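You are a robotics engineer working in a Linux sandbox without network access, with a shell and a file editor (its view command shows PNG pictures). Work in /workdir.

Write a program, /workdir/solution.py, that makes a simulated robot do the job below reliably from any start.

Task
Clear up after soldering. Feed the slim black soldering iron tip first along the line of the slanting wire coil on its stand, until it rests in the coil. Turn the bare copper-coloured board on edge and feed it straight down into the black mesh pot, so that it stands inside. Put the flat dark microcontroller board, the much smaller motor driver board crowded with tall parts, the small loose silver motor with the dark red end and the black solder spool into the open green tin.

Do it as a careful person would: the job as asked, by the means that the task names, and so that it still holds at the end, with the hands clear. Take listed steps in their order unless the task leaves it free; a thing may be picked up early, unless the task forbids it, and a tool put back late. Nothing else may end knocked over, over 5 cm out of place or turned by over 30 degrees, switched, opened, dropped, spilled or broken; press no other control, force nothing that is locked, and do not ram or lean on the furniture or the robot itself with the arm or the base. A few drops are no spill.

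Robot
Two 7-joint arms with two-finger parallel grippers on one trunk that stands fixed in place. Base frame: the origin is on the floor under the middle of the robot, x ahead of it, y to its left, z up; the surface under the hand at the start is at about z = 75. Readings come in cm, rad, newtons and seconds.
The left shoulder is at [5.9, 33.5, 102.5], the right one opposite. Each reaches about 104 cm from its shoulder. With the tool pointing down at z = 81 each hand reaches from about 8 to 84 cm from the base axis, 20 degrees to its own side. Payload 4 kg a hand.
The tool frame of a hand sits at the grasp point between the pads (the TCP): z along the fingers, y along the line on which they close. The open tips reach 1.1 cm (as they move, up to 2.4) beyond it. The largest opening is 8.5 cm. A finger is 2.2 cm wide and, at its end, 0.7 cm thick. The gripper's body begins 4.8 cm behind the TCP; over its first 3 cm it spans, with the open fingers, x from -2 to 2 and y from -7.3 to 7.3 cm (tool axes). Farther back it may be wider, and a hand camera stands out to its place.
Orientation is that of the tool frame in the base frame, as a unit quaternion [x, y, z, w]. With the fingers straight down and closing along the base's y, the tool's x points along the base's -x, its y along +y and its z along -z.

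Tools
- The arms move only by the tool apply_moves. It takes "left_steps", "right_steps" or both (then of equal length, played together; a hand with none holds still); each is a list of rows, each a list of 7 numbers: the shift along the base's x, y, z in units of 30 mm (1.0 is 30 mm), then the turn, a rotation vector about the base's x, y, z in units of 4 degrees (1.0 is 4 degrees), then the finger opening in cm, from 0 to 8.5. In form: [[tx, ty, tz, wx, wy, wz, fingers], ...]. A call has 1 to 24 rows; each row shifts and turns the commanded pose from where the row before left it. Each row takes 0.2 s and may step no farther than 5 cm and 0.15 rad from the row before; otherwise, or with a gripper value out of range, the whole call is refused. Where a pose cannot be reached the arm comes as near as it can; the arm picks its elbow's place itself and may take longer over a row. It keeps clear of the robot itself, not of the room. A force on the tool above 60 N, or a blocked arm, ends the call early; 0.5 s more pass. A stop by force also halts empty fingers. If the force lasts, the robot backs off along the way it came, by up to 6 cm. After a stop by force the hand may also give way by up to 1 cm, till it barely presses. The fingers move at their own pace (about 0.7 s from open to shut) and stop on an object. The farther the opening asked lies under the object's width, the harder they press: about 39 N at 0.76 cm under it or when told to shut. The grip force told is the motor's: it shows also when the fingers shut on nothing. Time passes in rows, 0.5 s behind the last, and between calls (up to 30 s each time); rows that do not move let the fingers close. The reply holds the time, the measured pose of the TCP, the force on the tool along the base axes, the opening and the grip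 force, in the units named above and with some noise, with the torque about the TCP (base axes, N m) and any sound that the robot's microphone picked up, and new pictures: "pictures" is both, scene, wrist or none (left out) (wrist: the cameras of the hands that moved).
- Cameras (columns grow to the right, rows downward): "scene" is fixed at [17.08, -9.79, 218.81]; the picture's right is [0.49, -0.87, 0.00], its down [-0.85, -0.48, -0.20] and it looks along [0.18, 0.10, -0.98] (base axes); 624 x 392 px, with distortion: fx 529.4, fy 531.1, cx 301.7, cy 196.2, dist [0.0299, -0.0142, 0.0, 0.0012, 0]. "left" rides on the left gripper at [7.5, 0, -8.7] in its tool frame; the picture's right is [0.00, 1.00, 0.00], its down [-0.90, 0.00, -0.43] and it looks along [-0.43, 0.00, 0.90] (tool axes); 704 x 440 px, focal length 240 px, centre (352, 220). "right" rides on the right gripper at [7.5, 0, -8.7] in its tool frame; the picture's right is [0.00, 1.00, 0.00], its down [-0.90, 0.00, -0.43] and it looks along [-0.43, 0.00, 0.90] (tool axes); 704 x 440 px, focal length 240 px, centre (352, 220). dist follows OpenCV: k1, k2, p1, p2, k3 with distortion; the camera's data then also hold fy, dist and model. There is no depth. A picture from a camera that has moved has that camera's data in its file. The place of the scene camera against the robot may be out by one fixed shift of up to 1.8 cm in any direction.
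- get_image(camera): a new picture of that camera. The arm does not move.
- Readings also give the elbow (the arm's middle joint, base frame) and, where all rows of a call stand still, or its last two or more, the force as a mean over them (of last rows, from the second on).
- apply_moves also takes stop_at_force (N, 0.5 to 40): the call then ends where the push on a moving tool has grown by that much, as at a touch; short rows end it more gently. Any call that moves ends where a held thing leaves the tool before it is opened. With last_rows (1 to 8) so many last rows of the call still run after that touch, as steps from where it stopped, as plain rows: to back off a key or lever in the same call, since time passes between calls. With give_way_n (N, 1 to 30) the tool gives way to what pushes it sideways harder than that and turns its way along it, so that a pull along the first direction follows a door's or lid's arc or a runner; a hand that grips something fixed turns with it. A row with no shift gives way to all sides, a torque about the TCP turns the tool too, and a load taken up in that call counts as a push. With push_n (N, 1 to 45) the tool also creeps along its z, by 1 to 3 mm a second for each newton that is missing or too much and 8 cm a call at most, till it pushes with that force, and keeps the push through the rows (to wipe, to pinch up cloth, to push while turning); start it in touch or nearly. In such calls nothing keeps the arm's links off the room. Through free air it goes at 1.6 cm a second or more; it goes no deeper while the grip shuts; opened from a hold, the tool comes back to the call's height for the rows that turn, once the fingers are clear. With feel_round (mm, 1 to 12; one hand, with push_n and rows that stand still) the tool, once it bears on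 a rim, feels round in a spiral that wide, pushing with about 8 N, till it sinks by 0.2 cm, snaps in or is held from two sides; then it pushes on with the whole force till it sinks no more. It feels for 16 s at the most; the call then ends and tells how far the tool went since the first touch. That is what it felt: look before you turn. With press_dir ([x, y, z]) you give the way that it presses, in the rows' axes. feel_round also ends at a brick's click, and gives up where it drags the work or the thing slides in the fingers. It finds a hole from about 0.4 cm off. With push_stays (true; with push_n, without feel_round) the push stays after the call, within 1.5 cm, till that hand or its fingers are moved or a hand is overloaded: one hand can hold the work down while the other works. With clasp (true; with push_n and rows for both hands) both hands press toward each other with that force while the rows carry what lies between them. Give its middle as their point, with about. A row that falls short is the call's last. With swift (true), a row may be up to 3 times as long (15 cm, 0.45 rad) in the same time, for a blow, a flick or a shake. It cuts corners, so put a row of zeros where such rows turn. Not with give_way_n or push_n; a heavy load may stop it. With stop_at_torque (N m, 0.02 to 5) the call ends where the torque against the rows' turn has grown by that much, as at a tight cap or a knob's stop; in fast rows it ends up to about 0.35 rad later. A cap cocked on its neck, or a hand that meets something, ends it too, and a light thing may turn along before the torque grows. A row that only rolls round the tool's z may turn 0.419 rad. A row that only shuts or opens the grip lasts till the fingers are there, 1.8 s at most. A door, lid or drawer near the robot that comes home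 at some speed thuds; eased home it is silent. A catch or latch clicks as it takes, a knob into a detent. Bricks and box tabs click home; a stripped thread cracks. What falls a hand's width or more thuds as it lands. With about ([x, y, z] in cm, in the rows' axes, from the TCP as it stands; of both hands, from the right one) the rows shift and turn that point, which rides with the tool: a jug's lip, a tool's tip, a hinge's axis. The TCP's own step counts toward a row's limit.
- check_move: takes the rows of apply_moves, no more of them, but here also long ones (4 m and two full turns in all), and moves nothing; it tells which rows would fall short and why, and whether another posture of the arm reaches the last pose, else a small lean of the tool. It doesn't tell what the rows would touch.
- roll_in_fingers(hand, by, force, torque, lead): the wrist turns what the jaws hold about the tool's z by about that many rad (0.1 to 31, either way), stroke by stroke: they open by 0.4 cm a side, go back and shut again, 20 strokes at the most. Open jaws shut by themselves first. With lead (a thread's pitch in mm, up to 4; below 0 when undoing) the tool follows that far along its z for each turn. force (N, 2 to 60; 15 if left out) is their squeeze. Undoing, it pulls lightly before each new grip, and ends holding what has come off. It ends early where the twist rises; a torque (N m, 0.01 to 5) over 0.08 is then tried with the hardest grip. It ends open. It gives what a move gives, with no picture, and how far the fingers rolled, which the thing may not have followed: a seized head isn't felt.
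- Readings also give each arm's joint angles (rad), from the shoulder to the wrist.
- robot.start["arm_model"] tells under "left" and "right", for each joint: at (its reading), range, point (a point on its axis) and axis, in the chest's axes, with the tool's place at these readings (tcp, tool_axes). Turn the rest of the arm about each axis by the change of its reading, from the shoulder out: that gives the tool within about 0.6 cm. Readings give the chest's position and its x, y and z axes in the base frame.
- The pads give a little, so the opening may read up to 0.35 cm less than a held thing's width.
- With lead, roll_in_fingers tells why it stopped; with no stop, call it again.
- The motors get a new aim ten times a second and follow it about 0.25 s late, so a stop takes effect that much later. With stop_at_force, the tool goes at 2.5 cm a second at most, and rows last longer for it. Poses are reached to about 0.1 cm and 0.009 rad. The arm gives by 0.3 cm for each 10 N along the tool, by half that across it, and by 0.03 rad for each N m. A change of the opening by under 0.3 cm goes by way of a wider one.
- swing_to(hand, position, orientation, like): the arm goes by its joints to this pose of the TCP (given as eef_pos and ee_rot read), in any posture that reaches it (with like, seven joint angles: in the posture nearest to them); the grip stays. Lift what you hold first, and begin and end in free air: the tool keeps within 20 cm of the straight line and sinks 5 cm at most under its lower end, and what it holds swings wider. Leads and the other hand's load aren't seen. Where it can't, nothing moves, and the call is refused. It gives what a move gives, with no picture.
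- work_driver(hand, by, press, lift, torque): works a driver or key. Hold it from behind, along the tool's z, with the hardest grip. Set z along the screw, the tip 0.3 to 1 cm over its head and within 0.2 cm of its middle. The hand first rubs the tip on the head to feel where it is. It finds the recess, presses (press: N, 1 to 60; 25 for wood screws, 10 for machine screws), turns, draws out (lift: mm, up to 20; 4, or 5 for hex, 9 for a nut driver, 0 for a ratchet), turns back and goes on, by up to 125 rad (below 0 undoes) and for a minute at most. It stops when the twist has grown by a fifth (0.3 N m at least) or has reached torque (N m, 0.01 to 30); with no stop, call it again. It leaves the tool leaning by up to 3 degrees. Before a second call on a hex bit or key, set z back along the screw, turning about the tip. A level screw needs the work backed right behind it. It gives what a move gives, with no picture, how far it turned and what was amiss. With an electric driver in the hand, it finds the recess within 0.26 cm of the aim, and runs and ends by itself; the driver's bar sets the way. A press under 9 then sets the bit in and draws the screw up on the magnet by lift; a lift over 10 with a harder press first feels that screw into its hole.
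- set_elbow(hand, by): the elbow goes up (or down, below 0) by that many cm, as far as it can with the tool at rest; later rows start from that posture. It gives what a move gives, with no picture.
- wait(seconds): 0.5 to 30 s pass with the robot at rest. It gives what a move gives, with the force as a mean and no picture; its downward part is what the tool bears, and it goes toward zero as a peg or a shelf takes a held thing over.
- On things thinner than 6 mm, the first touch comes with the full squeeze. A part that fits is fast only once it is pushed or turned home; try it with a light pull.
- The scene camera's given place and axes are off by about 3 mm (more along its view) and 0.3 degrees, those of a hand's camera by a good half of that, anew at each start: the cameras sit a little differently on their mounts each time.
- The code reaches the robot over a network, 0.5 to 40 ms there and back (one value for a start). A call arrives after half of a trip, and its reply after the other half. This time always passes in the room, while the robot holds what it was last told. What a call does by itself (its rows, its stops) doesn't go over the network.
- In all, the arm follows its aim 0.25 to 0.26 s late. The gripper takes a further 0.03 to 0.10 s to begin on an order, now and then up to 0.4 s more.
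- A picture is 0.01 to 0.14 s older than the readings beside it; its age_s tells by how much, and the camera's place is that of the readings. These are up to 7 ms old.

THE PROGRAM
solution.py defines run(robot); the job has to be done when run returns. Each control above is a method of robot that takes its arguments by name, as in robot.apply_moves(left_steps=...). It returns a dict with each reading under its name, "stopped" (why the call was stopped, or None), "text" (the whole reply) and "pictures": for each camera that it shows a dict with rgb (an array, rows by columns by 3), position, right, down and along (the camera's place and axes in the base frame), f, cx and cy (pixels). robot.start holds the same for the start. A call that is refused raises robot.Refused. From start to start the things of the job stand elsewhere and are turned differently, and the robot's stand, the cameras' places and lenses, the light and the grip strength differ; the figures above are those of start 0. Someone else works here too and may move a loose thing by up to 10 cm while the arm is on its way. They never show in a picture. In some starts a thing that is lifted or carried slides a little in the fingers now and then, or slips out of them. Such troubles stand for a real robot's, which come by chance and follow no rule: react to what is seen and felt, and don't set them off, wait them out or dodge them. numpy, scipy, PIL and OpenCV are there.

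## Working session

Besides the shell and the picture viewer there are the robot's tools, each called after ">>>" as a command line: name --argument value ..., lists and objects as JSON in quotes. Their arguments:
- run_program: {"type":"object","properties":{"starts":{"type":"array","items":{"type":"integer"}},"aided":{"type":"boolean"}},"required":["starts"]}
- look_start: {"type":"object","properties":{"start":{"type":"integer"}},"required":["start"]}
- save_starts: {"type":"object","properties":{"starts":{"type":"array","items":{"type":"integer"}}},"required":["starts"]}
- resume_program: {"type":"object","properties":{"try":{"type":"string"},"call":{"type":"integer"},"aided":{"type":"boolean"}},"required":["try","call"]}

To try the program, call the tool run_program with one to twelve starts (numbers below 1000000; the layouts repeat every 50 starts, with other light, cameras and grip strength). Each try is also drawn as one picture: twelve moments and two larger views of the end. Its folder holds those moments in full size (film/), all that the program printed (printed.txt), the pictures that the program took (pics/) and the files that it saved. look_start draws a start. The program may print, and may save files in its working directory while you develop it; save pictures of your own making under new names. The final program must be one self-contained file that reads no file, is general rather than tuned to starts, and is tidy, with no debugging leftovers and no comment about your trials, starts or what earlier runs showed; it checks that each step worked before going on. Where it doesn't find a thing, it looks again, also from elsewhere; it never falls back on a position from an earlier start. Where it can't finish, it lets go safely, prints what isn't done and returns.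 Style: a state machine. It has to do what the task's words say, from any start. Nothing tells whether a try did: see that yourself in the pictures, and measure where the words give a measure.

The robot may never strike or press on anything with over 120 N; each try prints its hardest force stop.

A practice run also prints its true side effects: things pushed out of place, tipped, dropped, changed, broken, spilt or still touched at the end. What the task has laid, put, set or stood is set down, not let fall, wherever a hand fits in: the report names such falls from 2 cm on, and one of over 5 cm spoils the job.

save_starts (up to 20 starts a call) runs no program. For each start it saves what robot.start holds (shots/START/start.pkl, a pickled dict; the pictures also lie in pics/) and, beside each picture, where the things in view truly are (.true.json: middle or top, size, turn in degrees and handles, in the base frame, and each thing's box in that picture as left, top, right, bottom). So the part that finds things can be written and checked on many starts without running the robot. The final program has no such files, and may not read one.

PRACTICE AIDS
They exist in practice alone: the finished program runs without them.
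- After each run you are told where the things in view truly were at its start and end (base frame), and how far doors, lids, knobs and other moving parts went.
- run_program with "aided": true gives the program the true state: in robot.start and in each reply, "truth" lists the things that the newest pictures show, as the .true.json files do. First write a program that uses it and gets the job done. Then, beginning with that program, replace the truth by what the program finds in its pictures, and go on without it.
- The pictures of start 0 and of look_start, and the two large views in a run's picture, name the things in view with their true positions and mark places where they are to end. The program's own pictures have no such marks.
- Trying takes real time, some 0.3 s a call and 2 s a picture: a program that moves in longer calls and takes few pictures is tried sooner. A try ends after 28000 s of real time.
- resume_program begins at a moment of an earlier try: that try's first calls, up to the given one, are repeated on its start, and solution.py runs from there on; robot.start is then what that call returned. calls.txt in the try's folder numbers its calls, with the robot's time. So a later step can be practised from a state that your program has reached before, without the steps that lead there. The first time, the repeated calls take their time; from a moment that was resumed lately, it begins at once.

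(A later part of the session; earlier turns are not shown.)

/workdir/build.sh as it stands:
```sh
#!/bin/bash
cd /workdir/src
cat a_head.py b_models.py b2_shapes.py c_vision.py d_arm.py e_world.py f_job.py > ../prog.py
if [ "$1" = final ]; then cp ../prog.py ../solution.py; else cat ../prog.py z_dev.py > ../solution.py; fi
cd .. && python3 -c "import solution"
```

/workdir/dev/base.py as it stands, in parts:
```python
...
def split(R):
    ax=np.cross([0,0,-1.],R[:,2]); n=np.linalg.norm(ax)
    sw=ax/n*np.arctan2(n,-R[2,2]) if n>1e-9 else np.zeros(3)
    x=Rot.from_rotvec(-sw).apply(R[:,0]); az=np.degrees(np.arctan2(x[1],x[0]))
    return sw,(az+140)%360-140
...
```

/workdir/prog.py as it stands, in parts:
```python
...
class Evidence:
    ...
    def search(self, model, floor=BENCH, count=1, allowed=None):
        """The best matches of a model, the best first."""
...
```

```bash
cd /workdir; cat src/a_head.py src/z_dev.py; sed -n 1,420p src/f_job.py
```

```text
"""Clears the bench after soldering.

The iron is fed into the coil of its stand, the copper board is stood in the mesh pot, and the
controller, the driver board, the motor and the spool are set into the tin. Everything is found
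with the two hand cameras. Lengths are in cm, in the base frame; angles are in degrees unless
a name says otherwise.
"""
import contextlib
import functools
import heapq
import itertools
from dataclasses import dataclass, field, replace

import cv2
import numpy as np
from scipy import ndimage
from scipy.optimize import least_squares, minimize
from scipy.sparse.csgraph import connected_components
from scipy.spatial import cKDTree
from scipy.spatial.distance import cdist
from scipy.spatial.transform import Rotation

BENCH = 75.0                                    # height of the bench top
WORK_AREA = (28.0, -68.0, 92.0, 68.0)           # x0, y0, x1, y1 of all that the hands can reach
UP = np.array([0.0, 0.0, 1.0])


# ---------------------------------------------------------------- geometry

def unit(v):
    v = np.asarray(v, float)
    return v / np.linalg.norm(v)


def wrap(angle, period=360.0):
    return (angle + period / 2) % period - period / 2


def turn(axis, angle):
    """Rotation matrix for a turn about an axis."""
    return cv2.Rodrigues(unit(axis) * np.radians(angle))[0]


def heading(angle):
    return np.array([np.cos(np.radians(angle)), np.sin(np.radians(angle)), 0.0])


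def bearing(v):
    return float(np.degrees(np.arctan2(v[1], v[0])))


def ramp(x, low, high):
    return np.minimum(np.maximum((x - low) / (high - low), 0), 1)


def cheapest_first(options, surcharge):
    """Yields (cost, option) by rising cost, and works out the dear part of a cost only where it matters.

    The options come as (cost, option), by rising cost; those with no finite cost are left out.
    """
    judged = []
    for count, (cost, option) in enumerate(options):
        while judged and judged[0][0] <= cost:
            yield heapq.heappop(judged)[::2]
        if np.isfinite(cost):
            heapq.heappush(judged, (cost + surcharge(option), count, option))
    yield from (entry[::2] for entry in sorted(judged) if np.isfinite(entry[0]))


def by_cost(options):
    return sorted((option for option in options if np.isfinite(option[0])), key=lambda option: option[0])


@dataclass(frozen=True)
class Pose:
    p: np.ndarray
    R: np.ndarray = field(default_factory=lambda: np.eye(3))

    def __matmul__(self, other):
        return Pose(self.p + self.R @ other.p, self.R @ other.R)

    def inverse(self):
        return Pose(-self.R.T @ self.p, self.R.T)

    def apply(self, points):
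        return np.asarray(points, float) @ self.R.T + self.p

    def local(self, points):
        return (np.asarray(points, float) - self.p) @ self.R

    def shifted(self, by):
        return Pose(self.p + by, self.R)

    def back(self, distance):
        """The pose drawn back along its own z."""
        return self.shifted(-distance * self.R[:, 2])

    def gap(self, other):
        """Distance and angle to another pose."""
        angle = np.arccos(min(1.0, max(-1.0, (np.sum(self.R * other.R) - 1) / 2)))
        return float(np.linalg.norm(self.p - other.p)), float(np.degrees(angle))

    def resembles(self, other, within):
        """Whether another pose is this near; five degrees count as a centimetre."""
        distance, angle = self.gap(other)
        return distance + angle / 5 < within

    @property
    def yaw(self):
        return bearing(self.R[:, 0])


def standing(x, y, yaw, z=BENCH):
    """Pose of a thing that rests on a level surface."""
    return Pose(np.array([x, y, z], float), turn(UP, yaw))


def pointing_down(azimuth, pitch=0.0, roll=0.0):
    """Tool axes with the camera side toward `azimuth`; a positive pitch tips the fingers that way."""
    level = np.column_stack([heading(azimuth), heading(azimuth - 90), -UP])
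    return level @ turn([0, 1, 0], pitch) @ turn([1, 0, 0], roll)



# ---- development tracing
import pickle, time, traceback, functools
TR={'tin':'battery tin','board':'copper perfboard','pot':'pen pot','stand':'iron stand','iron':'cordless soldering iron','controller':'microcontroller board','driver':'motor driver board','motor':'small brushed motor','spool':'solder spool'}
RESUME=None; LIMIT=900
def pm(m): return m and (MODELS.index(m.model),m.pose.p,m.pose.R)
def snapshot(j):
    return dict(things={k:pm(m) for k,m in j.world.things.items()},clutter=j.world.clutter,spots=j.world.free_spots,front=j.world.front,done=set(j.done),fallen=set(j.world.fallen),roll=j.roll,lost=pm(j.lost),step=j.step,subject=j.subject,hand=j.hand.side,
      hands={h.side:dict(mount=(h.mount.p,h.mount.R),colour=h.bench_colour,aim=h.aim,load=h.load and (*pm(h.load),h.load.width)) for h in j.hands})
def restore(j,s):
    j.world.things={k:Match(MODELS[v[0]],Pose(v[1],v[2]),1.0) for k,v in s['things'].items()}; j.world.clutter=s['clutter'].astype(float); j.world.free_spots=s['spots']; j.world.front=s.get('front',s['things']['stand'][1][0]-21.2 if 'stand' in s['things'] else 28)
    j.world.fallen=s.get('fallen',set()); j.roll=s.get('roll',0); l=s.get('lost'); j.lost=l and Match(MODELS[l[0]],Pose(l[1],l[2]),0); j.done=s['done']; j.step=s['step']; j.subject=s['subject']; j.hand=getattr(j,s['hand'])
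    for h in j.hands:
        d=s['hands'][h.side]; h.mount=Pose(*d['mount']); h.bench_colour=d['colour']; h.aim=d['aim']; l=d['load']; h.load=l and Load(MODELS[l[0]],Pose(l[1],l[2]),l[3])
class Spy:
    def __init__(s,robot):
        s.r=robot; s.start=robot.start; s.Refused=robot.Refused; s.log=[]; s.snaps={}; s.held={}; s.q={}; s.qs=[]; s.n=RESUME[0] if RESUME else 0; s.files=0; s.truth={}; s.last=robot.start; s.state=''; s.job=None; s.note(robot.start); s.t0=time.process_time()
    def note(s,rep):
        for x in rep.get('truth') or []:
            k=x['name']+('_top' if 'top' in x else ''); o=s.truth.get(k)
            if o and k in TR.values() and 'centre' in x and np.linalg.norm(np.subtract(o['centre'],x['centre']))>0.25 and x['centre'][2]<82 and not any(h.load and TR[h.load.model.name]==k for h in s.job.hands): print('   TRUTH',k,o['centre'],'->',x['centre'],x['yaw'],x.get('tilt'))
            s.truth[k]=x
        if 'clock' in rep: s.last=rep
        if s.n>LIMIT+(RESUME[0] if RESUME else 0): raise RuntimeError('call limit')
        for h in ('left','right'):
            q=rep.get(h+'_joint angles')
            if q is not None: s.qs.append((s.n,h,q,rep[h+'_eef_pos'],rep[h+'_ee_rot']))
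            if q is not None and (q[5]<-0.3)!=s.q.get(h+'w',False): s.q[h+'w']=q[5]<-0.3; print(f'   [{s.n}] WRIST',h,np.round(q,1))
            if q is not None and abs(q[0])>1.7 and abs(abs(q[0])-s.q.get(h,0))>0.35: s.q[h]=abs(q[0]); print(f'   [{s.n}] Q',h,np.round(q,1),rep[h+'_eef_pos'])
        for h in s.job.hands if s.job and 'left_eef_pos' in rep else ():
            t=h.load and [x for x in rep.get('truth') or [] if x['name']==TR[h.load.model.name] and 'centre' in x]
            if not h.load: s.held.pop(h.side,None)
            if t:
                tool=Pose(np.array(rep[h.side+'_eef_pos']),Rotation.from_quat(rep[h.side+'_ee_rot']).as_matrix()); P=tool@h.load.pose; t=t[0]
                d=(t['centre']-P.apply([0,0,h.load.model.size[2]/2]))@tool.R
                a=t.get('tilt',0)-np.degrees(np.arccos(min(1,abs(P.R[2,0 if h.load.model.name=='iron' else 2])))); a=a if t.get('tilt',0)<=90 else 0
                o=s.held.get(h.side)
                if o is None or np.linalg.norm(o[0]-d)>0.22 or abs(o[1]-a)>3: print(f'   [{s.n}] HELD {h.load.model.name} off',d.round(2),round(a,1),'w',rep[h.side+'_grip_width'],'z',round(P.p[2],1)); s.held[h.side]=d,a
        return rep
    def apply_moves(s,**k):
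        s.n+=1; rep=s.note(s.r.apply_moves(**k)); h='left' if 'left_steps' in k else 'right'
        if rep['stopped']: print(f"   [{s.n}] {rep['clock']} {h} {rep['stopped'][:60]} p{rep[h+'_eef_pos']} F{rep[h+'_contact_force']} w{rep[h+'_grip_width']}")
        for w in ('thud','click','crack','sound','heard'):
            if w in rep['text']: i=rep['text'].index(w); print('   SOUND',rep['text'][max(0,i-30):i+60].replace('\n',' ')); break
        return rep
    def swing_to(s,**k):
        s.n+=1; rep=s.note(s.r.swing_to(**k)); print(f'   [{s.n}] SWING',rep['text'][:100],rep[k['hand']+'_joint angles']); return rep
    def check_move(s,**k):
        s.n+=1; rep=s.r.check_move(**k)
        if 'short' in rep['text']: print(f'   [{s.n}] check',rep['text'][:170])
        return rep
    def get_image(s,camera):
        s.n+=1; rep=s.note(s.r.get_image(camera=camera)); pic=dict(rep['pictures'][camera]); pic['png']=cv2.imencode('.png',pic.pop('rgb'))[1]
        h=s.job.left if camera=='left' else s.job.right
        s.log.append(dict(tag=s.state,n=s.n,cam=camera,pic=pic,truth=dict(s.truth),width=h.width,tool=(h.pose.p,h.pose.R),mount=(h.mount.p,h.mount.R),colour=h.bench_colour,subject=s.job.subject,
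            load=h.load and (MODELS.index(h.load.model),h.load.pose.p,h.load.pose.R,h.load.width),things={k:(MODELS.index(m.model),m.pose.p,m.pose.R) for k,m in s.job.world.things.items()}))
        if len(s.log)>=25: s.flush()
        return rep
    def flush(s):
        pickle.dump(s.log,open(f'log{s.files:02d}.pkl','wb')); s.files+=1; s.log=[]
def trace(spy):
    def state(n):
        f=getattr(Job,n)
        def g(self):
            spy.snaps[spy.n]=(n,snapshot(self)); spy.state=n; print(f'[{spy.n}] {n} {self.step}/{self.subject} t={spy.last["clock"]} cpu={time.process_time()-spy.t0:.0f}'); return f(self)
        setattr(Job,n,g)
    for n in 'survey move_aside take_iron aim_iron feed_iron leave_iron take_board hand_over feed_board check_board take_pot tip_pot return_pot take_part place_part check_part recover find_lost review finish'.split(): state(n)
    def show(m):
        if m is None: return 'None'
        t=spy.truth.get(TR[m.model.name]); e=''
        if t and spy.start.get('truth'): e=f" err {(m.pose.p[:2]-t['centre'][:2]).round(2)} {wrap(m.pose.yaw-t['yaw']-90*(m.model.name=='iron'),m.model.period or 1):.1f}"
        return f'{m.model.name}#{MODELS.index(m.model)} {m.score:.2f} seen {m.seen:.2f} {m.pose.p.round(2)} {m.pose.yaw:.0f}{e}'
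    def after(cls,n,say):
        f=getattr(cls,n)
        def g(*a,**k):
            r=f(*a,**k); say(r,*a); return r
        setattr(cls,n,g)
    after(World,'spot',lambda r,w,name,views,around,radius: print(f'   [{spy.n}] spot r{radius} v{len(views)}',show(r)))
    def mapped(r,w,*a):
        for m in w.things.values(): print('   survey',show(m))
        pickle.dump((w.clutter,w.free_spots),open('clutter.pkl','wb')); print('   clutter',len(w.clutter),'spots',len(w.free_spots))
    after(World,'map_clutter',mapped)
    after(Job,'calibrate',lambda r,j,h,p: print('   mount',h.side,h.mount.p.round(2),np.degrees(Rotation.from_matrix(h.mount.R).as_rotvec()).round(2)))
    after(Sight,'shift',lambda r,s,m,p: print(f'   [{spy.n}] shift',{3:'coil',4:'handle'}[len(m)],r[0][:2].round(2),round(r[1],2)))
    after(Job,'board_in_pot',lambda r,j: print(f'   [{spy.n}] lean',r,j.board_slid))
    after(World,'covered',lambda r,*a: print(f'   [{spy.n}] covered',r))
    after(Job,'in_place',lambda r,j,n,v: print(f'   [{spy.n}] in_place',n,r))
    after(Hand,'fingers',lambda r,h,o: print(f"   [{spy.n}] fingers {h.side} {o:.2f} w{h.width} g{spy.last[h.side+'_grip_force']} F{spy.last[h.side+'_contact_force']} p{h.pose.p} z{h.pose.R[:,2].round(2)} az{h.azimuth(h.pose):.0f}"))
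import builtins
def run(robot):
    global print
    print=functools.partial(builtins.print,file=open('log.txt','w'),flush=True)
    spy=Spy(robot); trace(spy); job=spy.job=Job(spy)
    try:
        if RESUME:
            restore(job,pickle.loads(RESUME[2])); job.run(getattr(job,RESUME[1]))
        else: job.run()
    except Exception: builtins.print(traceback.format_exc()[-600:]); print(traceback.format_exc())
    spy.flush(); pickle.dump(spy.snaps,open("snaps.pkl","wb")); pickle.dump(spy.qs,open("qs.pkl","wb"))
    for k in TR.values():
        t=spy.truth.get(k)
        if t and k in (TR['iron'],TR['board']): print('END',k,t['centre'],t['yaw'],t.get('tilt'))
    builtins.print('setbacks',{k:v for k,v in job.setbacks.items() if v},'done',len(job.done),'cpu',round(time.process_time()))


# ---------------------------------------------------------------- the job

STEPS = ('iron', 'board', *PARTS)
GOALS = {'iron': 'stand', 'board': 'pot', **dict.fromkeys(PARTS, 'tin')}
TRIES = 9                                       # setbacks after which a step is given up
OVERLAP = 1.2                                   # how far the pads reach over the board's faces
SURVEY_ROWS = ((45, 116, 12, (49, 38, 27, 16, 5)),          # camera x, z, pitch and the stops in y
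               (56, 116, 14, (0.5, 10.5, 21.5, 32.5, 43.5, 53)),
               (64, 119, 22, (49, 38, 27, 16, 5)))


class Job:
    """The state machine: each state is a method that does its part and returns the next state."""

    def __init__(self, robot):
        readings = dict(robot.start)
        self.robot = robot
        self.hands = self.left, self.right = Hand(robot, 'left', readings), Hand(robot, 'right', readings)
        self.world = World()
        self.done = set()
        self.setbacks = dict.fromkeys(('survey', *STEPS), 0)
        self.step = 'survey'                    # the step that is under way
        self.subject = None                     # the thing that is being moved for it
        self.hand = self.left                   # the hand that moves it
        self.roll = 0.0                         # of the left hand about the coil's line
        self.lost = None                        # where a thing was when it left the fingers
        self.board_slid = False                 # whether it lies slanting in the pot
        self.pot_place = None                   # where the pot belongs while it is carried
        self.set_aside = set()
        self.blind_spots = []                   # poses from which a thing didn't show although it was there
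        self.reviews = 0

    def run(self, state=None):
        state = state or self.survey
        while state:
            try:
                state = state()
            except (Trouble, self.robot.Refused) as trouble:
                print(f'{self.step}: {trouble}')
                self.setbacks[self.step] += 1
                if isinstance(trouble, Dropped):
                    self.lost = trouble.match
                state = self.recover if self.setbacks[self.step] < TRIES + 4 else self.finish

    # ------------------------------------------------------------ moving and looking

    def other(self, hand):
        return self.right if hand is self.left else self.left

    def reach(self, hand, goal):
        """Goes to a goal if there is a clear way to it; tells whether there was."""
        route = self.world.route(hand, goal, self.other(hand))
        if route:
            hand.move(*route)
        return bool(route)

    def travel(self, hand, goal):
< truncated lines 286-363 >
...h
                    return True
        return False

    def seek(self, name, around, hand):
        """Looks for a thing that isn't where it was: round that place, then over the whole bench."""
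        x, y = np.clip(around[0], 48, 62), np.clip(around[1] * hand.sign, -4, 42) * hand.sign
        self.begin(hand)
        views = self.scan(hand, [(x - 4, y - 8, 116, 12), (x - 4, y + 8, 116, 12), (x + 2, y, 117, 20)])
        area = (*np.maximum(around[:2] - 25, WORK_AREA[:2]), *np.minimum(around[:2] + 25, WORK_AREA[2:]))
        if not self.verify(name, self.world.candidates(name, Evidence(views, area, 6), 4), hand if hand.load else None):
            self.seek_everywhere(name)

    def seek_everywhere(self, name):
        if any(hand.load for hand in self.hands):
            raise Trouble(f'the {name} is not where it was')
        evidence = Evidence(sum(self.scan_bench().values(), []), WORK_AREA, 6)
        if not self.verify(name, self.world.candidates(name, evidence, 4)):
            self.setbacks[self.step] += 2
            raise Trouble(f'the {name} is not to be found')

    def sighted(self, name, views):
        """Finds a thing again in new pictures; tells how far it is from where it was thought to be, or None."""
        known = self.world.things[name]
        for radius in (2.5, 14):
            match = self.world.spot(name, views, known.pose.p, radius)
            if match and match.odds >= (0.85 if match.model is known.model and match.pose.gap(known.pose)[0] < 0.5 else 1):
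                return self.world.update(match)
        return None

    def follow(self, hand, name, views):
        """Like sighted, but looks from elsewhere if the thing doesn't show in these pictures."""
        moved = self.sighted(name, views) if views else None
        if moved is None:
            self.withdraw(hand, 4)
            moved = self.sighted(name, self.inspect(hand, self.world.things[name], hand.azimuth(hand.pose) * 0.6 + np.array([-30, 30])))
        if moved is None:
            self.seek(name, self.world.things[name].pose.p, hand)
            self.begin(hand)
        return np.inf if moved is None else moved

    def stays(self, hand, name):
        """Whether a thing is still where it was. If it doesn't seem so from here, it is looked at from elsewhere."""
        things = self.world.things
        here, view, known = hand.pose, hand.look(), things[name]
        moved = self.sighted(name, [view]) if unit(view.pose.p - known.pose.p)[2] > 0.67 else None
        if moved is not None and moved < 0.8:
            return True
        if things[name].pose.gap(known.pose)[0] < 2.0:
            things[name] = known
            if any(here.resembles(pose, 7) for pose in self.blind_spots):
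                return True
        self.follow(hand, name, [])
        if things[name].offset(known) < 0.8:
            self.blind_spots.append(here)
        return False

    def locate(self, hand, name, azimuths=()):
        """Looks closely at a thing until it is found where it was expected."""
        for _ in range(4):
            if self.follow(hand, name, self.inspect(hand, self.world.things[name], azimuths)) < 1.5:
                return
        raise Trouble(f'the {name} is not to be pinned down')

    def in_place(self, name, view):
        """Whether a thing still shows where it was, if only in part."""
        match = self.world.things[name]
        again = refined(match, [view], 12, stiffness=0.4)
        turned = np.radians(wrap(again.pose.yaw - match.pose.yaw)) * match.model.radius
        return again.sure and np.hypot(again.pose.gap(match.pose)[0], turned) < 0.55

    def coil_shift(self, view):
        """How far the coil stands from where it is thought to be, or None if it doesn't show there."""
        coil, board = coil_pose(self.world.things['stand'].pose, 1.69, -2.42, 0), self.world.things.get('board')
        if board and view.pose.local(board.pose.p)[2] > 6:                  # its copper would pass for the coil's brass
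            view.hide(view.past_fingers, board.pose.apply(corners(bounds(board.model))), 4)
        sight = Sight(view, coil.p)
        shift, score = sight.shift(COIL_MARKS, sight.facing(coil))
        return shift if score > 0.3 and abs(shift @ coil.R[:, 1]) < 0.7 and np.linalg.norm(shift) < 1.15 else None

    def iron_rests(self):
        """Looks whether the iron's handle stands out of the coil."""
        self.begin(self.left)
        for azimuth in (10, -40, 60):
            views = self.inspect(self.left, self.world.things['stand'], [azimuth])
            match = self.world.spot('stand', views, self.world.things['stand'].pose.p, 12)
            if match and match.sure:
                self.world.update(match)
            seated = self.world.seated_iron()
            sight = Sight(views[0], seated.pose.p)
            if sight.shift(HANDLE_MARKS, sight.facing(seated.pose))[1] > 0.45:
                self.world.things['iron'] = seated
                return True
        return False

    def board_in_pot(self):
        """Looks whether the board is in the pot, and notes whether it has slid down there."""
        self.begin(self.right)
        views = self.inspect(self.right, self.world.things['pot'], (-50, 10, 60))
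        self.follow(self.right, 'pot', views)
        pot = self.world.things['pot'].pose
        sights = [Sight(view, pot.p + 4 * UP) for view in views]

        def score(v):
            return np.mean([sight.score(SHADED_BOARD_MARKS, leaning_board(pot, 20 * v[0], v[1])) for sight in sights])

        best, top = climb(score, np.array(max(itertools.product(np.arange(0, 18, 0.75), np.arange(-2.7, 2.7, 0.6)), key=score)), 0.2)
        lean = np.degrees(np.arccos(leaning_board(pot, 20 * best[0], best[1]).R[2, 1]))
        self.board_slid = top > 0.4 and lean > 35
        return top > 0.12

    def lie_in_tin(self, hand, names):
        """Looks into the tin; tells which of these things show in it."""
        self.begin(hand)
        views = self.inspect(hand, self.world.things['tin'])
        before = self.world.things['tin'].pose
        if self.follow(hand, 'tin', views) > 1.5:
            moved = self.world.things['tin'].pose @ before.inverse()
            self.world.things |= {name: replace(self.world.things[name], pose=moved @ self.world.things[name].pose) for name in names}
            views = self.inspect(hand, self.world.things['tin'])
        shown = set()
        for name in names:
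            place = self.world.things[name].pose.p
            match = self.world.spot(name, views, place, 3.5)
            if match and match.sure and self.world.in_tin(match.pose.p):
                self.world.update(match)
                shown.add(name)
            elif self.world.in_tin(place) and self.world.covered(place, views):
                shown.add(name)
        return shown

    def fell_into_tin(self, name):
        """Looks for a lost part all over the tin."""
        self.lie_in_tin(self.left, [])
        tin = self.world.things['tin']
        match = self.world.spot(name, self.inspect(self.left, tin, (-35, 35)), tin.pose.p, 9)
        return bool(match) and match.odds > 0.8 and self.verify(name, [match])

    # ------------------------------------------------------------ picking up and setting down

    def approach(self, hand, name, options):
        """Brings the hand just before a thing, for the best of the grasps that `options` yields; returns that grasp."""
        def hover(grasp):
            hand.aim = grasp.opening
            return (self.world.things[name].pose @ grasp.tool).back(HOVER)

        self.begin(hand)
        for _ in range(5):
            grasp = self.first_reached(hand, options(), hover)
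            if not self.stays(hand, name):
                continue
            tool = self.world.things[name].pose @ grasp.tool
            if not hand.can_follow([tool]):
                self.world.failed += [(hand, tool)] * 4
                continue
            hand.move(tool.back(4.5))
            if self.stays(hand, name):
                return grasp
        raise Trouble(f'the {name} does not stay put')

    def pick(self, hand, name, options):
        """Takes a thing and lifts it; returns the pose from which it was taken."""
        grasp = self.approach(hand, name, options)
        match = self.world.things[name]
        tool = match.pose @ grasp.tool
        self.world.failed.append((hand, tool))
        hand.settle(tool.back(4.5))
        blocked = hand.creep(tool.back(0.7), step=0.5, guard=3.0)
        if not blocked:
            hand.settle(tool.back(0.7))
            hand.creep(tool.back(-2 * grasp.press), step=0.1, guard=2.0)
        if blocked or hand.pose.p[2] > tool.p[2] + 0.45:
            raise Trouble(f'the fingers met something beside the {name}')
        if grasp.press:
            hand.glide(hand.pose.shifted(-grasp.press * UP))
        hand.fingers(grasp.width - grasp.slack - 0.8)
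        if abs(hand.width - grasp.width + 0.05) > grasp.slack:
            hand.fingers(grasp.opening)
            raise Trouble(f'the fingers missed the {name}')
        self.world.failed.pop()
        tool = hand.pose
        held = tool @ grasp.tool.inverse()
        offset = match.pose.p - held.p
        held = standing(*(held.p + offset - tool.R[:, 1] * (offset @ tool.R[:, 1]))[:2], held.yaw, match.pose.p[2])
        hand.load, hand.aim = Load(match.model, tool.inverse() @ held, hand.width), 0.0
        del self.world.things[name]
        height = (HIGH if self.world.in_tin(match.pose.p) else LOW) - BENCH
        hand.glide(self.world.lift(self.world.obstacles(), tool, hand.load, height), step=1.0)
        return held

    def set_down(self, hand, place):
        """Lowers the load onto a place from above it, lets go and draws back; tells whether the way down was free."""
        load = hand.load
        tool = place @ load.pose.inverse()
        above = tool.shifted((hand.pose.p[2] - tool.p[2]) * UP)
        hand.settle(above)
        if not hand.creep(tool.shifted(1.0 * UP), step=0.5, guard=2.5):
            hand.creep(tool.shifted((BENCH - 0.6 - place.p[2]) * UP), step=0.15, guard=2.0)
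        if hand.pose.p[2] > tool.p[2] + 1.5:
            hand.glide(above)
            return False
        hand.let_go(RELEASE)
        self.world.things[load.model.name] = Match(load.model, place, 1.0)
        self.withdraw(hand, HOVER)
        return True

    def withdraw(self, hand, distance):
        """Takes the hand out from among the things, along the fingers or straight up."""
        obstacles, tool = self.world.obstacles(), hand.pose
        ways = [-tool.R[:, 2], UP]
        rooms = [sum(min(obstacles.room(tool.shifted(way * d), hand.width, hand.load), 1) for d in np.linspace(0.5, distance, 10))
                 - 5 * np.isinf(hand.strain(tool.shifted(way * distance))) for way in ways]
        hand.glide(tool.shifted(ways[int(rooms[1] > rooms[0] + 0.3)] * distance), step=1.5)

    @staticmethod
    def above(hand, place, height):
        return (place @ hand.load.pose.inverse()).shifted((height - place.p[2]) * UP)

    def go_above(self, hand, places):
        """Brings the load over the first of these places on the bench that can be reached, and returns that place."""
        self.begin(hand)
        return self.first_reached(hand, places, lambda place: self.above(hand, place, LOW))

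    def lower_and_leave(self, hand):
        """Lowers the load just as it is held until it bears on something, and lets go of it."""
        hand.creep(hand.pose.shifted((BENCH - 0.5 - lowest_point(hand.pose, hand.width, hand.load)) * UP), step=0.3, guard=2.0)
        self.lost = Match(hand.load.model, hand.pose @ hand.load.pose, 0.0)
        hand.let_go(1.2)
        self.withdraw(hand, HOVER)

    # ------------------------------------------------------------ ways to do each step

    def ways(self, name, hands):
        """The ways to take a thing on to its goal, as (cost, (hand, grasp)), the best first."""
        world, match, judged = self.world, self.world.things[name], {}

        def onward(way):
            hand, grasp = way
            load = load_of(match, grasp)
            if name == 'iron':
                return min(world.feed_cost(hand, load, roll) for roll in (0, 15, -15))
            if name not in PARTS:
                return 0.0
            kind = hand.side, round(grasp.width, 1), *np.round(grasp.tool.R[2], 2)
            if kind not in judged:
                judged[kind] = next(world.tin_places(hand, load), None)
            return max(judged[kind][0] - 2.0, 0.0) if judged[kind] else np.inf

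        hands = [hand for hand in hands if hand is self.left or name not in ('iron', 'board')]
        return cheapest_first(itertools.islice(world.picks(hands, match, world.surroundings(match)), 60), onward)

    def take(self, hand, name):
        return self.pick(hand, name, lambda: (grasp for _, (_, grasp) in self.ways(name, [hand])))

    def handy(self, match):
        """Whether the left hand takes a thing from this place with ease."""
        return next(self.world.picks([self.left], match, self.world.surroundings(match)), (np.inf,))[0] < 1.5

    def handy_places(self, hand, load, near):
        places = itertools.islice(self.world.bench_places(hand, load, near), 100)
        return (place for place in places if self.handy(Match(load.model, place, 1.0)))

    def aside_ways(self, name, hands):
        """The ways to take a thing to a handy place, as (hand, grasp), the best first."""
        match = self.world.things[name]
        picks = itertools.islice(self.world.picks(hands, match, self.world.surroundings(match), makeshift=True), 5)
        return (way for _, way in picks if any(self.handy_places(way[0], load_of(match, way[1]), match.pose.p)))

    def in_the_way(self, match):
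        """The neighbours without which a thing could be taken, the nearest first."""
        gaps = {name: other.pose.gap(match.pose)[0] for name, other in self.world.things.items() if name in STEPS and name not in self.done}
        near = [name for name in sorted(gaps, key=gaps.get) if gaps[name] < 13]
        helps = any(self.world.picks(self.hands, match, self.world.obstacles(without=near), makeshift=True))
        return [name for name in near if helps and name != match.model.name]

    def shut_in_by_iron(self):
        """A thing that could hardly be taken once the iron's handle stands out over it."""
        for name in STEPS[1:]:
            match = self.world.things.get(name)
            if match and name not in self.set_aside | self.done and match.pose.gap(self.world.things['stand'].pose)[0] < 16:
                later = self.world.obstacles(without=STEPS, extra=[self.world.seated_iron()])
                costs = [next(self.world.picks(self.hands, match, obstacles, makeshift=True), (np.inf,))[0]
                         for obstacles in (self.world.obstacles(without=[name]), later)]
                if costs[1] > max(costs[0] + 1.5, 3.0):
```

```bash
cd /workdir; sed -n 58,140p src/f_job.py
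```

```text
    def travel(self, hand, goal):
        self.first_reached(hand, [goal])

    def first_reached(self, hand, options, goal_of=lambda option: option):
        """Goes to the goal of the first option to which there is a clear way, and returns that option."""
        if hand.winding > (1.35 if hand.load else 1):
            self.unwind(hand)
        barred = []
        for option in options:
            goal = goal_of(option)
            if not any(goal.resembles(other, 4.5) for other in barred):
                if self.reach(hand, goal):
                    return option
                barred.append(goal)
                if len(barred) == 6:
                    break
        if hand.winding > 1:
            self.unwind(hand)
        raise NoWay(f'no clear way for the {hand.side} hand')

    def unwind(self, hand):
        """Brings the arm back into its usual posture, high above everything."""
        here = hand.pose
        high = perch(here.p[1])
        goals = high, Pose(high.p, pointing_down(hand.azimuth(here))), here.shifted((high.p[2] - here.p[2]) * UP)
        if any(self.reach(hand, goal) for goal in goals):
            hand.swing(high)

    def park(self, hand):
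        if hand.pose.gap(hand.home)[0] > 2:
            self.travel(hand, hand.home)

    def begin(self, hand):
        """Gives the bench to one hand."""
        self.park(self.other(hand))
        self.hand = hand

    def nearer_hand(self, point):
        return self.left if point[1] > -12 else self.right

    def look_at(self, hand, point, distance, azimuth):
        self.first_reached(hand, self.world.look_poses(hand, point, distance, azimuth))
        return hand.look()

    def inspect(self, hand, match, azimuths=()):
        """Close pictures of the place where a thing should be."""
        rise, distance = {'tin': (2, 25), 'pot': (9.8, 18), 'iron': (0, 22)}.get(match.model.name, (1, 20))
        point = np.array([*match.pose.p[:2], BENCH + rise])
        return [self.look_at(hand, point, distance, azimuth) for azimuth in [*azimuths] or [hand.azimuth(hand.pose)]]

    def scan(self, hand, stops):
        """Pictures from high above, where nothing is in the way."""
        views = []
        for x, y, z, pitch in stops:
            R = pointing_down(0, pitch)
            pose = Pose(np.array([x, y, z], float) - R @ CAMERA.p, R)
            if views:
                hand.move(pose)
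            else:
                self.travel(hand, pose)
            views.append(hand.look())
        return views

    def scan_bench(self):
        views = {}
        for hand in self.hands:
            self.begin(hand)
            views[hand] = self.scan(hand, [(x, y * hand.sign, z, pitch) for x, z, pitch, ys in SURVEY_ROWS for y in ys])
        return views

    def verify(self, name, candidates, hand=None):
        """Goes through the likely places of a thing, and looks closely at each until it is found."""
        for candidate in candidates:
            looker = hand or self.nearer_hand(candidate.pose.p)
            self.begin(looker)
            with contextlib.suppress(NoWay):
                match = self.world.spot(name, self.inspect(looker, candidate, (-35, 35)), candidate.pose.p, 3)
                if match and match.sure:
                    self.world.things[name] = match
                    return True
        return False
```

```bash
cd /workdir; sed -n 420,752p src/f_job.py
```

```text
                if costs[1] > max(costs[0] + 1.5, 3.0):
                    return name
        return None

    def calibrate(self, hand, point):
        self.begin(hand)
        views = [self.look_at(hand, point, distance, azimuth - 20 * hand.sign)
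                 for distance, azimuth in ((27, -70), (20, -20), (27, 30), (20, 90))]
        mount, matched = calibrate(views, point)
        if matched > 30:
            hand.mount = mount

    # ------------------------------------------------------------ states

    def survey(self):
        """Finds the things and the clutter round them, and how the cameras sit."""
        for hand in self.hands:
            hand.aim = 0.3
            hand.untwist(110)
            hand.swing(perch(hand.home.p[1]))
        views = self.scan_bench()
        for hand in self.hands:
            hand.bench_colour = bench_colour(views[hand])
            for view in views[hand]:
                view.correct(hand.mount, hand.bench_colour)
        everything = sum(views.values(), [])
        self.world = World()
        self.world.survey(everything)
        for hand, name in ((self.right, 'board'), (self.left, 'stand')):
            if name in self.world.things:
                self.calibrate(hand, self.world.things[name].pose.p)
                for view in views[hand]:
                    view.correct(hand.mount, hand.bench_colour)
        evidence = Evidence(everything, WORK_AREA, 6)
        for name in THINGS:
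            match = self.world.things.get(name)
            if match:
                match = self.world.things[name] = refined(match, everything, 6, thorough=True)
                if match.sure or self.verify(name, [match]):
                    continue
            if not self.verify(name, self.world.candidates(name, evidence, 4)):
                self.world.things.pop(name, None)
        self.world.keep_background(everything)
        return self.choose

    def choose(self):
        """Takes up the first step that is still open, or what has to be moved for it."""
        things, self.blind_spots = self.world.things, []
        waiting = [s for s in STEPS if s not in self.done and self.setbacks[s] < TRIES]
        if not waiting:
            return self.review
        self.step = self.subject = waiting[0]
        if GOALS[self.step] not in things:
            self.seek_everywhere(GOALS[self.step])
        if self.step == 'board' and self.board_slid:
            return self.take_pot
        if self.step not in things:
            self.seek_everywhere(self.step)
        if self.step == 'iron':
            self.subject = self.shut_in_by_iron()
            if self.subject:
                return self.move_aside
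        match = things[self.step]
        way = next(self.ways(self.step, self.hands), None)
        there = self.step in PARTS and self.world.in_tin(match.pose.p)
        if way and (way[0] < 6 + self.setbacks[self.step] or there or self.step in self.set_aside or self.handy(match)):
            self.subject, self.hand = self.step, way[1][0]
            return {'iron': self.take_iron, 'board': self.take_board}.get(self.step, self.take_part)
        if there:
            print(f'The {self.step} fell into the tin, and stays as it lies.')
            self.done.add(self.step)
            return self.choose
        for name in (self.step, *self.in_the_way(match)):
            if name not in self.set_aside and any(self.aside_ways(name, self.hands)):
                self.subject = name
                return self.move_aside
        self.set_aside.clear()
        self.world.failed.clear()
        self.begin(self.nearer_hand(match.pose.p))
        self.locate(self.hand, self.step, (-50, 10, 70))
        raise Trouble('no grasp has room')

    def move_aside(self):
        """Puts a thing on a bare place of the bench, to clear the way or to pass it across."""
        name = self.subject
        self.set_aside.add(name)
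        hand = next(self.aside_ways(name, self.hands), (None,))[0]
        if hand:
            self.pick(hand, name, lambda: (grasp for _, grasp in self.aside_ways(name, [hand])))
            place = self.go_above(hand, self.handy_places(hand, hand.load, (hand.pose @ hand.load.pose).p))
            if not self.set_down(hand, place):
                self.world.free_spots = self.world.free_spots[np.hypot(*(self.world.free_spots - place.p[:2]).T) > 4]
                raise Trouble(f'the {name} met something on its way down')
            self.locate(hand, name)
        return self.choose

    def take_iron(self):
        self.begin(self.left)
        self.locate(self.left, 'stand', (-60, 0, 60))
        self.take(self.left, 'iron')
        return self.aim_iron

    def aim_iron(self):
        """Brings the tip before the coil's mouth, and makes sure that both are where they are thought to be."""
        hand, confirmed = self.left, False
        for _ in range(4):
            stand = self.world.things['stand']
            rolls = by_cost((self.world.feed_cost(hand, hand.load, roll), roll) for roll in (0, 15, -15, 30, -30))

            def tool(roll, back=1.5):
                iron = coil_pose(stand.pose, *BEFORE_COIL, roll=roll)
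                return iron.shifted(-back * iron.R[:, 0]) @ hand.load.pose.inverse()

            self.roll = self.first_reached(hand, (roll for _, roll in rolls), tool)
            hand.creep(tool(self.roll, 0), step=0.4, guard=3.0)
            shift = self.coil_shift(hand.look())
            if shift is not None:
                across = stand.pose.R[:, 1]
                self.world.things['stand'] = replace(stand, pose=stand.pose.shifted(across * (shift @ across)))
            if shift is not None or confirmed:
                return self.feed_iron
            hand.glide(tool(self.roll))
            self.locate(hand, 'stand', (45, 110))
            confirmed = stand.pose.resembles(self.world.things['stand'].pose, 0.7)
        raise Trouble('the stand does not stay put')

    def feed_iron(self):
        """Feeds the iron into the coil, which its handle fills closely.

        Held a little flatter than the coil, the tip draws the light stand into line and the lower side of the
        shoulder enters first. Then the iron is straightened and goes down to its seat.
        """
        hand, stand = self.left, self.world.things['stand']

        def go(*keys, side=0.0, step=0.3, guard=4.0):
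            tools = [coil_pose(stand.pose, *key, side, self.roll) @ hand.load.pose.inverse() for key in keys]
            return hand.creep(*tools, step=step, guard=guard)

        def where():
            """How far the shoulder is ahead of, beside and above the coil's mouth."""
            return (stand.pose.local((hand.pose @ hand.load.pose).apply(SHOULDER)) - COIL_MOUTH) * (-1, 1, 1)

        def draw_out(*keys):
            ahead, side, rise = where()
            go((ahead - 0.75 * max(0.4 - rise, 0), max(rise, 0.4), 2.2), side=side)
            go(*keys)

        entered = not go(BEFORE_COIL, (-1.4, 2.0, 2), (-0.85, 1.2, 9))
        for side in (0, 0.15, -0.15, 0) if entered else ():
            go((0.55, 0.1, 9), (1.15, -0.8, 9), side=side, step=0.12, guard=3.0)
            ahead, _, rise = where()
            stopped = go((ahead - 0.07, rise + 0.1, 9), (ahead - 0.07, rise + 0.1, 2.2), (ahead + 0.75 * (rise + 3.2), -3.2, 2.2),
                         side=side, step=0.15, guard=3.0)
            ahead, side, rise = where()
            if rise < -1.7 and stopped:
                drift = stand.pose.R @ (SEATED[0] - ahead + 0.75 * (SEATED[1] - rise), side, 0)
                self.world.things['stand'] = replace(stand, pose=stand.pose.shifted(drift))
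                return self.leave_iron
            if rise < -1.7:
                break
            draw_out((-2.25, 1.2, 9), (-0.85, 1.2, 9))
        ahead = where()[0] + 0.75 * where()[2]
        draw_out((ahead - 0.9, 1.2, 2.2), (ahead - 3.4, 4.5, 2.2))
        raise Trouble('the iron does not go into the coil')

    def leave_iron(self):
        hand = self.left
        hand.let_go(1.2)
        self.world.things['iron'] = self.world.seated_iron()
        hand.glide(hand.pose.back(7))
        if not self.iron_rests():
            raise Dropped(self.world.things.pop('iron'))
        self.done.add('iron')
        return self.choose

    def take_board(self):
        self.take(self.left, 'board')
        return self.hand_over

    def hand_over(self):
        """Passes the board to the right hand, which takes it by its faces and so can stand it on edge."""
        left, right, model = self.left, self.right, self.left.load.model
        right.aim = 2.0
        self.first_reached(left, self.world.meetings(left, right, OVERLAP))
        board = left.pose @ left.load.pose
        taker = taking_pose(board, np.sign(board.R[2, 1]), OVERLAP)
        self.world.failed.append((right, taker))
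        self.travel(right, taker.back(7))
        right.move(taker.back(3))
        right.settle(taker.back(3))
        if right.creep(taker, step=0.5, guard=3.0):
            raise Trouble('the right hand met the board')
        right.settle(taker)
        right.fingers(0)
        if right.width < SHUT:
            right.fingers(2.0)
            raise Trouble('the right hand missed the board')
        self.world.failed.pop()
        right.load = Load(model, right.pose.inverse() @ board, right.width)
        left.let_go(1.5)
        left.glide(left.pose.back(6), step=1.5)
        return self.feed_board

    def feed_board(self):
        """Feeds the board down into the pot, and leaves it close to the wall, where it stands too steeply to slide."""
        hand = self.right
        self.begin(hand)
        for _ in range(4):
            way = self.first_reached(hand, self.world.pot_ways(hand), lambda w: pot_poses(self.world.things['pot'].pose, hand.load, *w)[0])
            if self.stays(hand, 'pot'):
                break
        else:
            raise Trouble('the pot does not stay put')
        over, inside, footed, tipped = pot_poses(self.world.things['pot'].pose, hand.load, *way)
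        hand.settle(over.back(-0.5))
        if not hand.creep(inside, step=0.5, guard=2.0):
            hand.settle(inside)
            hand.creep(footed, footed.shifted(-2.0 * UP), step=0.15, guard=2.0)
        if hand.pose.p[2] > footed.p[2] + 0.6:
            hand.glide(Pose(over.p, hand.pose.R), step=0.8)
            raise Trouble('the board met something on its way into the pot')
        hand.let_go(0.64)
        hand.glide(tipped, step=0.25)
        hand.glide(tipped.back(1.2), step=0.3)
        hand.glide(tipped.back(2.5), tipped.back(2.5).shifted(5 * UP))
        return self.check_board

    def check_board(self):
        if not self.board_in_pot():
            raise Dropped(Match(model_of('board'), self.world.things['pot'].pose, 0.0))
        if self.board_slid:
            raise Trouble('the board has slid down in the pot')
        self.done.add('board')
        return self.choose

    def take_pot(self):
        """The fingers can't reach a board that has slid down, so it is tipped out and fed in anew."""
        self.pot_place = self.take(self.right, 'pot')
        return self.tip_pot

    def tip_pot(self):
        _, tipped, *away = self.first_reached(self.right, self.world.pourings(self.right, self.pot_place), lambda poses: poses[0])
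        self.lost = Match(model_of('board'), tipped, 0.0)
        self.right.glide(tipped)
        self.right.glide(*away)
        return self.return_pot

    def return_pot(self):
        self.go_above(self.right, [self.pot_place])
        if not self.set_down(self.right, self.pot_place):
            raise Trouble('the pot met something on its way down')
        return self.find_lost if self.lost else self.choose

    def take_part(self):
        self.take(self.hand, self.subject)
        return self.place_part

    def place_part(self):
        hand, confirmed = self.hand, False
        for caution in (0.4, 1.0, 2.5):
            tin = self.world.things['tin'].pose
            places = self.world.tin_places(hand, hand.load, caution)
            _, place = self.first_reached(hand, places, lambda found: self.above(hand, found[1], HIGH))
            if (confirmed or self.in_place('tin', hand.look())) and self.set_down(hand, place):
                return self.check_part
            self.locate(hand, 'tin')
            confirmed = tin.resembles(self.world.things['tin'].pose, 1.0)
        raise Trouble(f'the {self.subject} finds no way down into the tin')

    def check_part(self):
        if not self.lie_in_tin(self.hand, [self.subject]):
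            raise Dropped(self.world.things.pop(self.subject))
        self.done.add(self.subject)
        return self.choose

    def recover(self):
        """Draws the hands back and puts down what they hold, so that a step can begin anew."""
        for hand in sorted(self.hands, key=lambda hand: bool(hand.load)):
            if lowest_point(hand.pose, hand.width, hand.load) < LOW - 0.5 or not hand.load and hand.pose.p[2] < BENCH + 20:
                self.withdraw(hand, 6)
        if self.right.load and self.right.load.model.name == 'board' and self.right.load.width < 0.3:
            return self.feed_board
        if self.right.load and self.right.load.model.name == 'pot' and self.setbacks['board'] < TRIES:
            return self.return_pot
        for hand in self.hands:
            if hand.load:
                with contextlib.suppress(NoWay):
                    self.go_above(hand, self.world.bench_places(hand, hand.load, hand.pose.p))
                self.lower_and_leave(hand)
        return self.find_lost if self.lost else self.survey if self.step == 'survey' else self.choose

    def find_lost(self):
        """Looks for what has left the fingers, first in its goal if it may have fallen into that."""
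        name, place = self.lost.model.name, self.lost.pose.p
        goal = self.world.things.get(GOALS.get(name))
        near = goal and np.linalg.norm((goal.pose.p - place)[:2]) < (20 if name in PARTS else 8)
        self.lost = None
        self.set_aside.discard(name)
        self.world.fallen.add(name)
        if near and name == 'iron' and self.iron_rests():
            self.done.add(name)
        elif name == 'board' and (near or self.board_slid) and self.board_in_pot():
            return self.check_board
        elif not (near and name in PARTS and self.fell_into_tin(name)):
            self.seek(name, place, self.hand)
        return self.choose

    def review(self):
        """Looks once more at all that has been done, and takes up again what doesn't hold."""
        self.reviews += 1
        parts = [name for name in PARTS if name in self.done]
        undone = set(parts) - self.lie_in_tin(self.left, parts) if parts else set()
        if 'iron' in self.done and not self.iron_rests():
            undone.add('iron')
        for name in undone:
            self.done.remove(name)
            del self.world.things[name]
        return self.choose if undone and self.reviews < 3 else self.finish

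    def finish(self):
        for hand in self.hands:
            try:
                if hand.load:
                    self.lower_and_leave(hand)
                self.park(hand)
            except (Trouble, self.robot.Refused) as trouble:
                print(trouble)
        left_over = [step for step in STEPS if step not in self.done]
        print('Not done: ' + ', '.join(left_over) if left_over else 'All done.')


def run(robot):
    Job(robot).run()
```

```bash
cd /workdir; ./build.sh; cp prog.py dev/prog_053.py; python3 - <<'E' | cut -c1-150 | head -40
import ast,re,collections
s=open('prog.py').read(); t=ast.parse(s)
names=collections.Counter(re.findall(r'[A-Za-z_]\w*',s))
for n in ast.walk(t):
    if isinstance(n,(ast.FunctionDef,ast.ClassDef)) and names[n.name]<2: print('def',n.name)
    if isinstance(n,ast.Name) and isinstance(n.ctx,ast.Store) and names[n.id]<2: print('var',n.id,n.lineno)
    if isinstance(n,ast.Attribute) and isinstance(n.ctx,ast.Store) and names[n.attr]<2: print('attr',n.attr,n.lineno)
    if isinstance(n,(ast.Import,ast.ImportFrom)):
        for a in n.names:
            if names[a.asname or a.name]<2: print('imp',a.name)
for f in ast.walk(t):
    if isinstance(f,ast.FunctionDef):
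        loads={n.id for n in ast.walk(f) if isinstance(n,ast.Name) and isinstance(n.ctx,ast.Load)}
        for n in ast.walk(f):
            if isinstance(n,ast.Name) and isinstance(n.ctx,ast.Store) and n.id not in loads and n.id!='_': print('unused',f.name,n.id,n.lineno)
        for a in f.args.args:
            if a.arg not in loads and a.arg not in('self','_'): print('arg',f.name,a.arg)
print(max(map(len,s.split('\n'))), sum(len(l)>130 for l in s.split('\n')))
print([l for l in s.split('\n') if re.search(r'truth|open\(|pickle|trial|debug|sleep',l)])
E
```

```text
def __matmul__
143 18
[]
```

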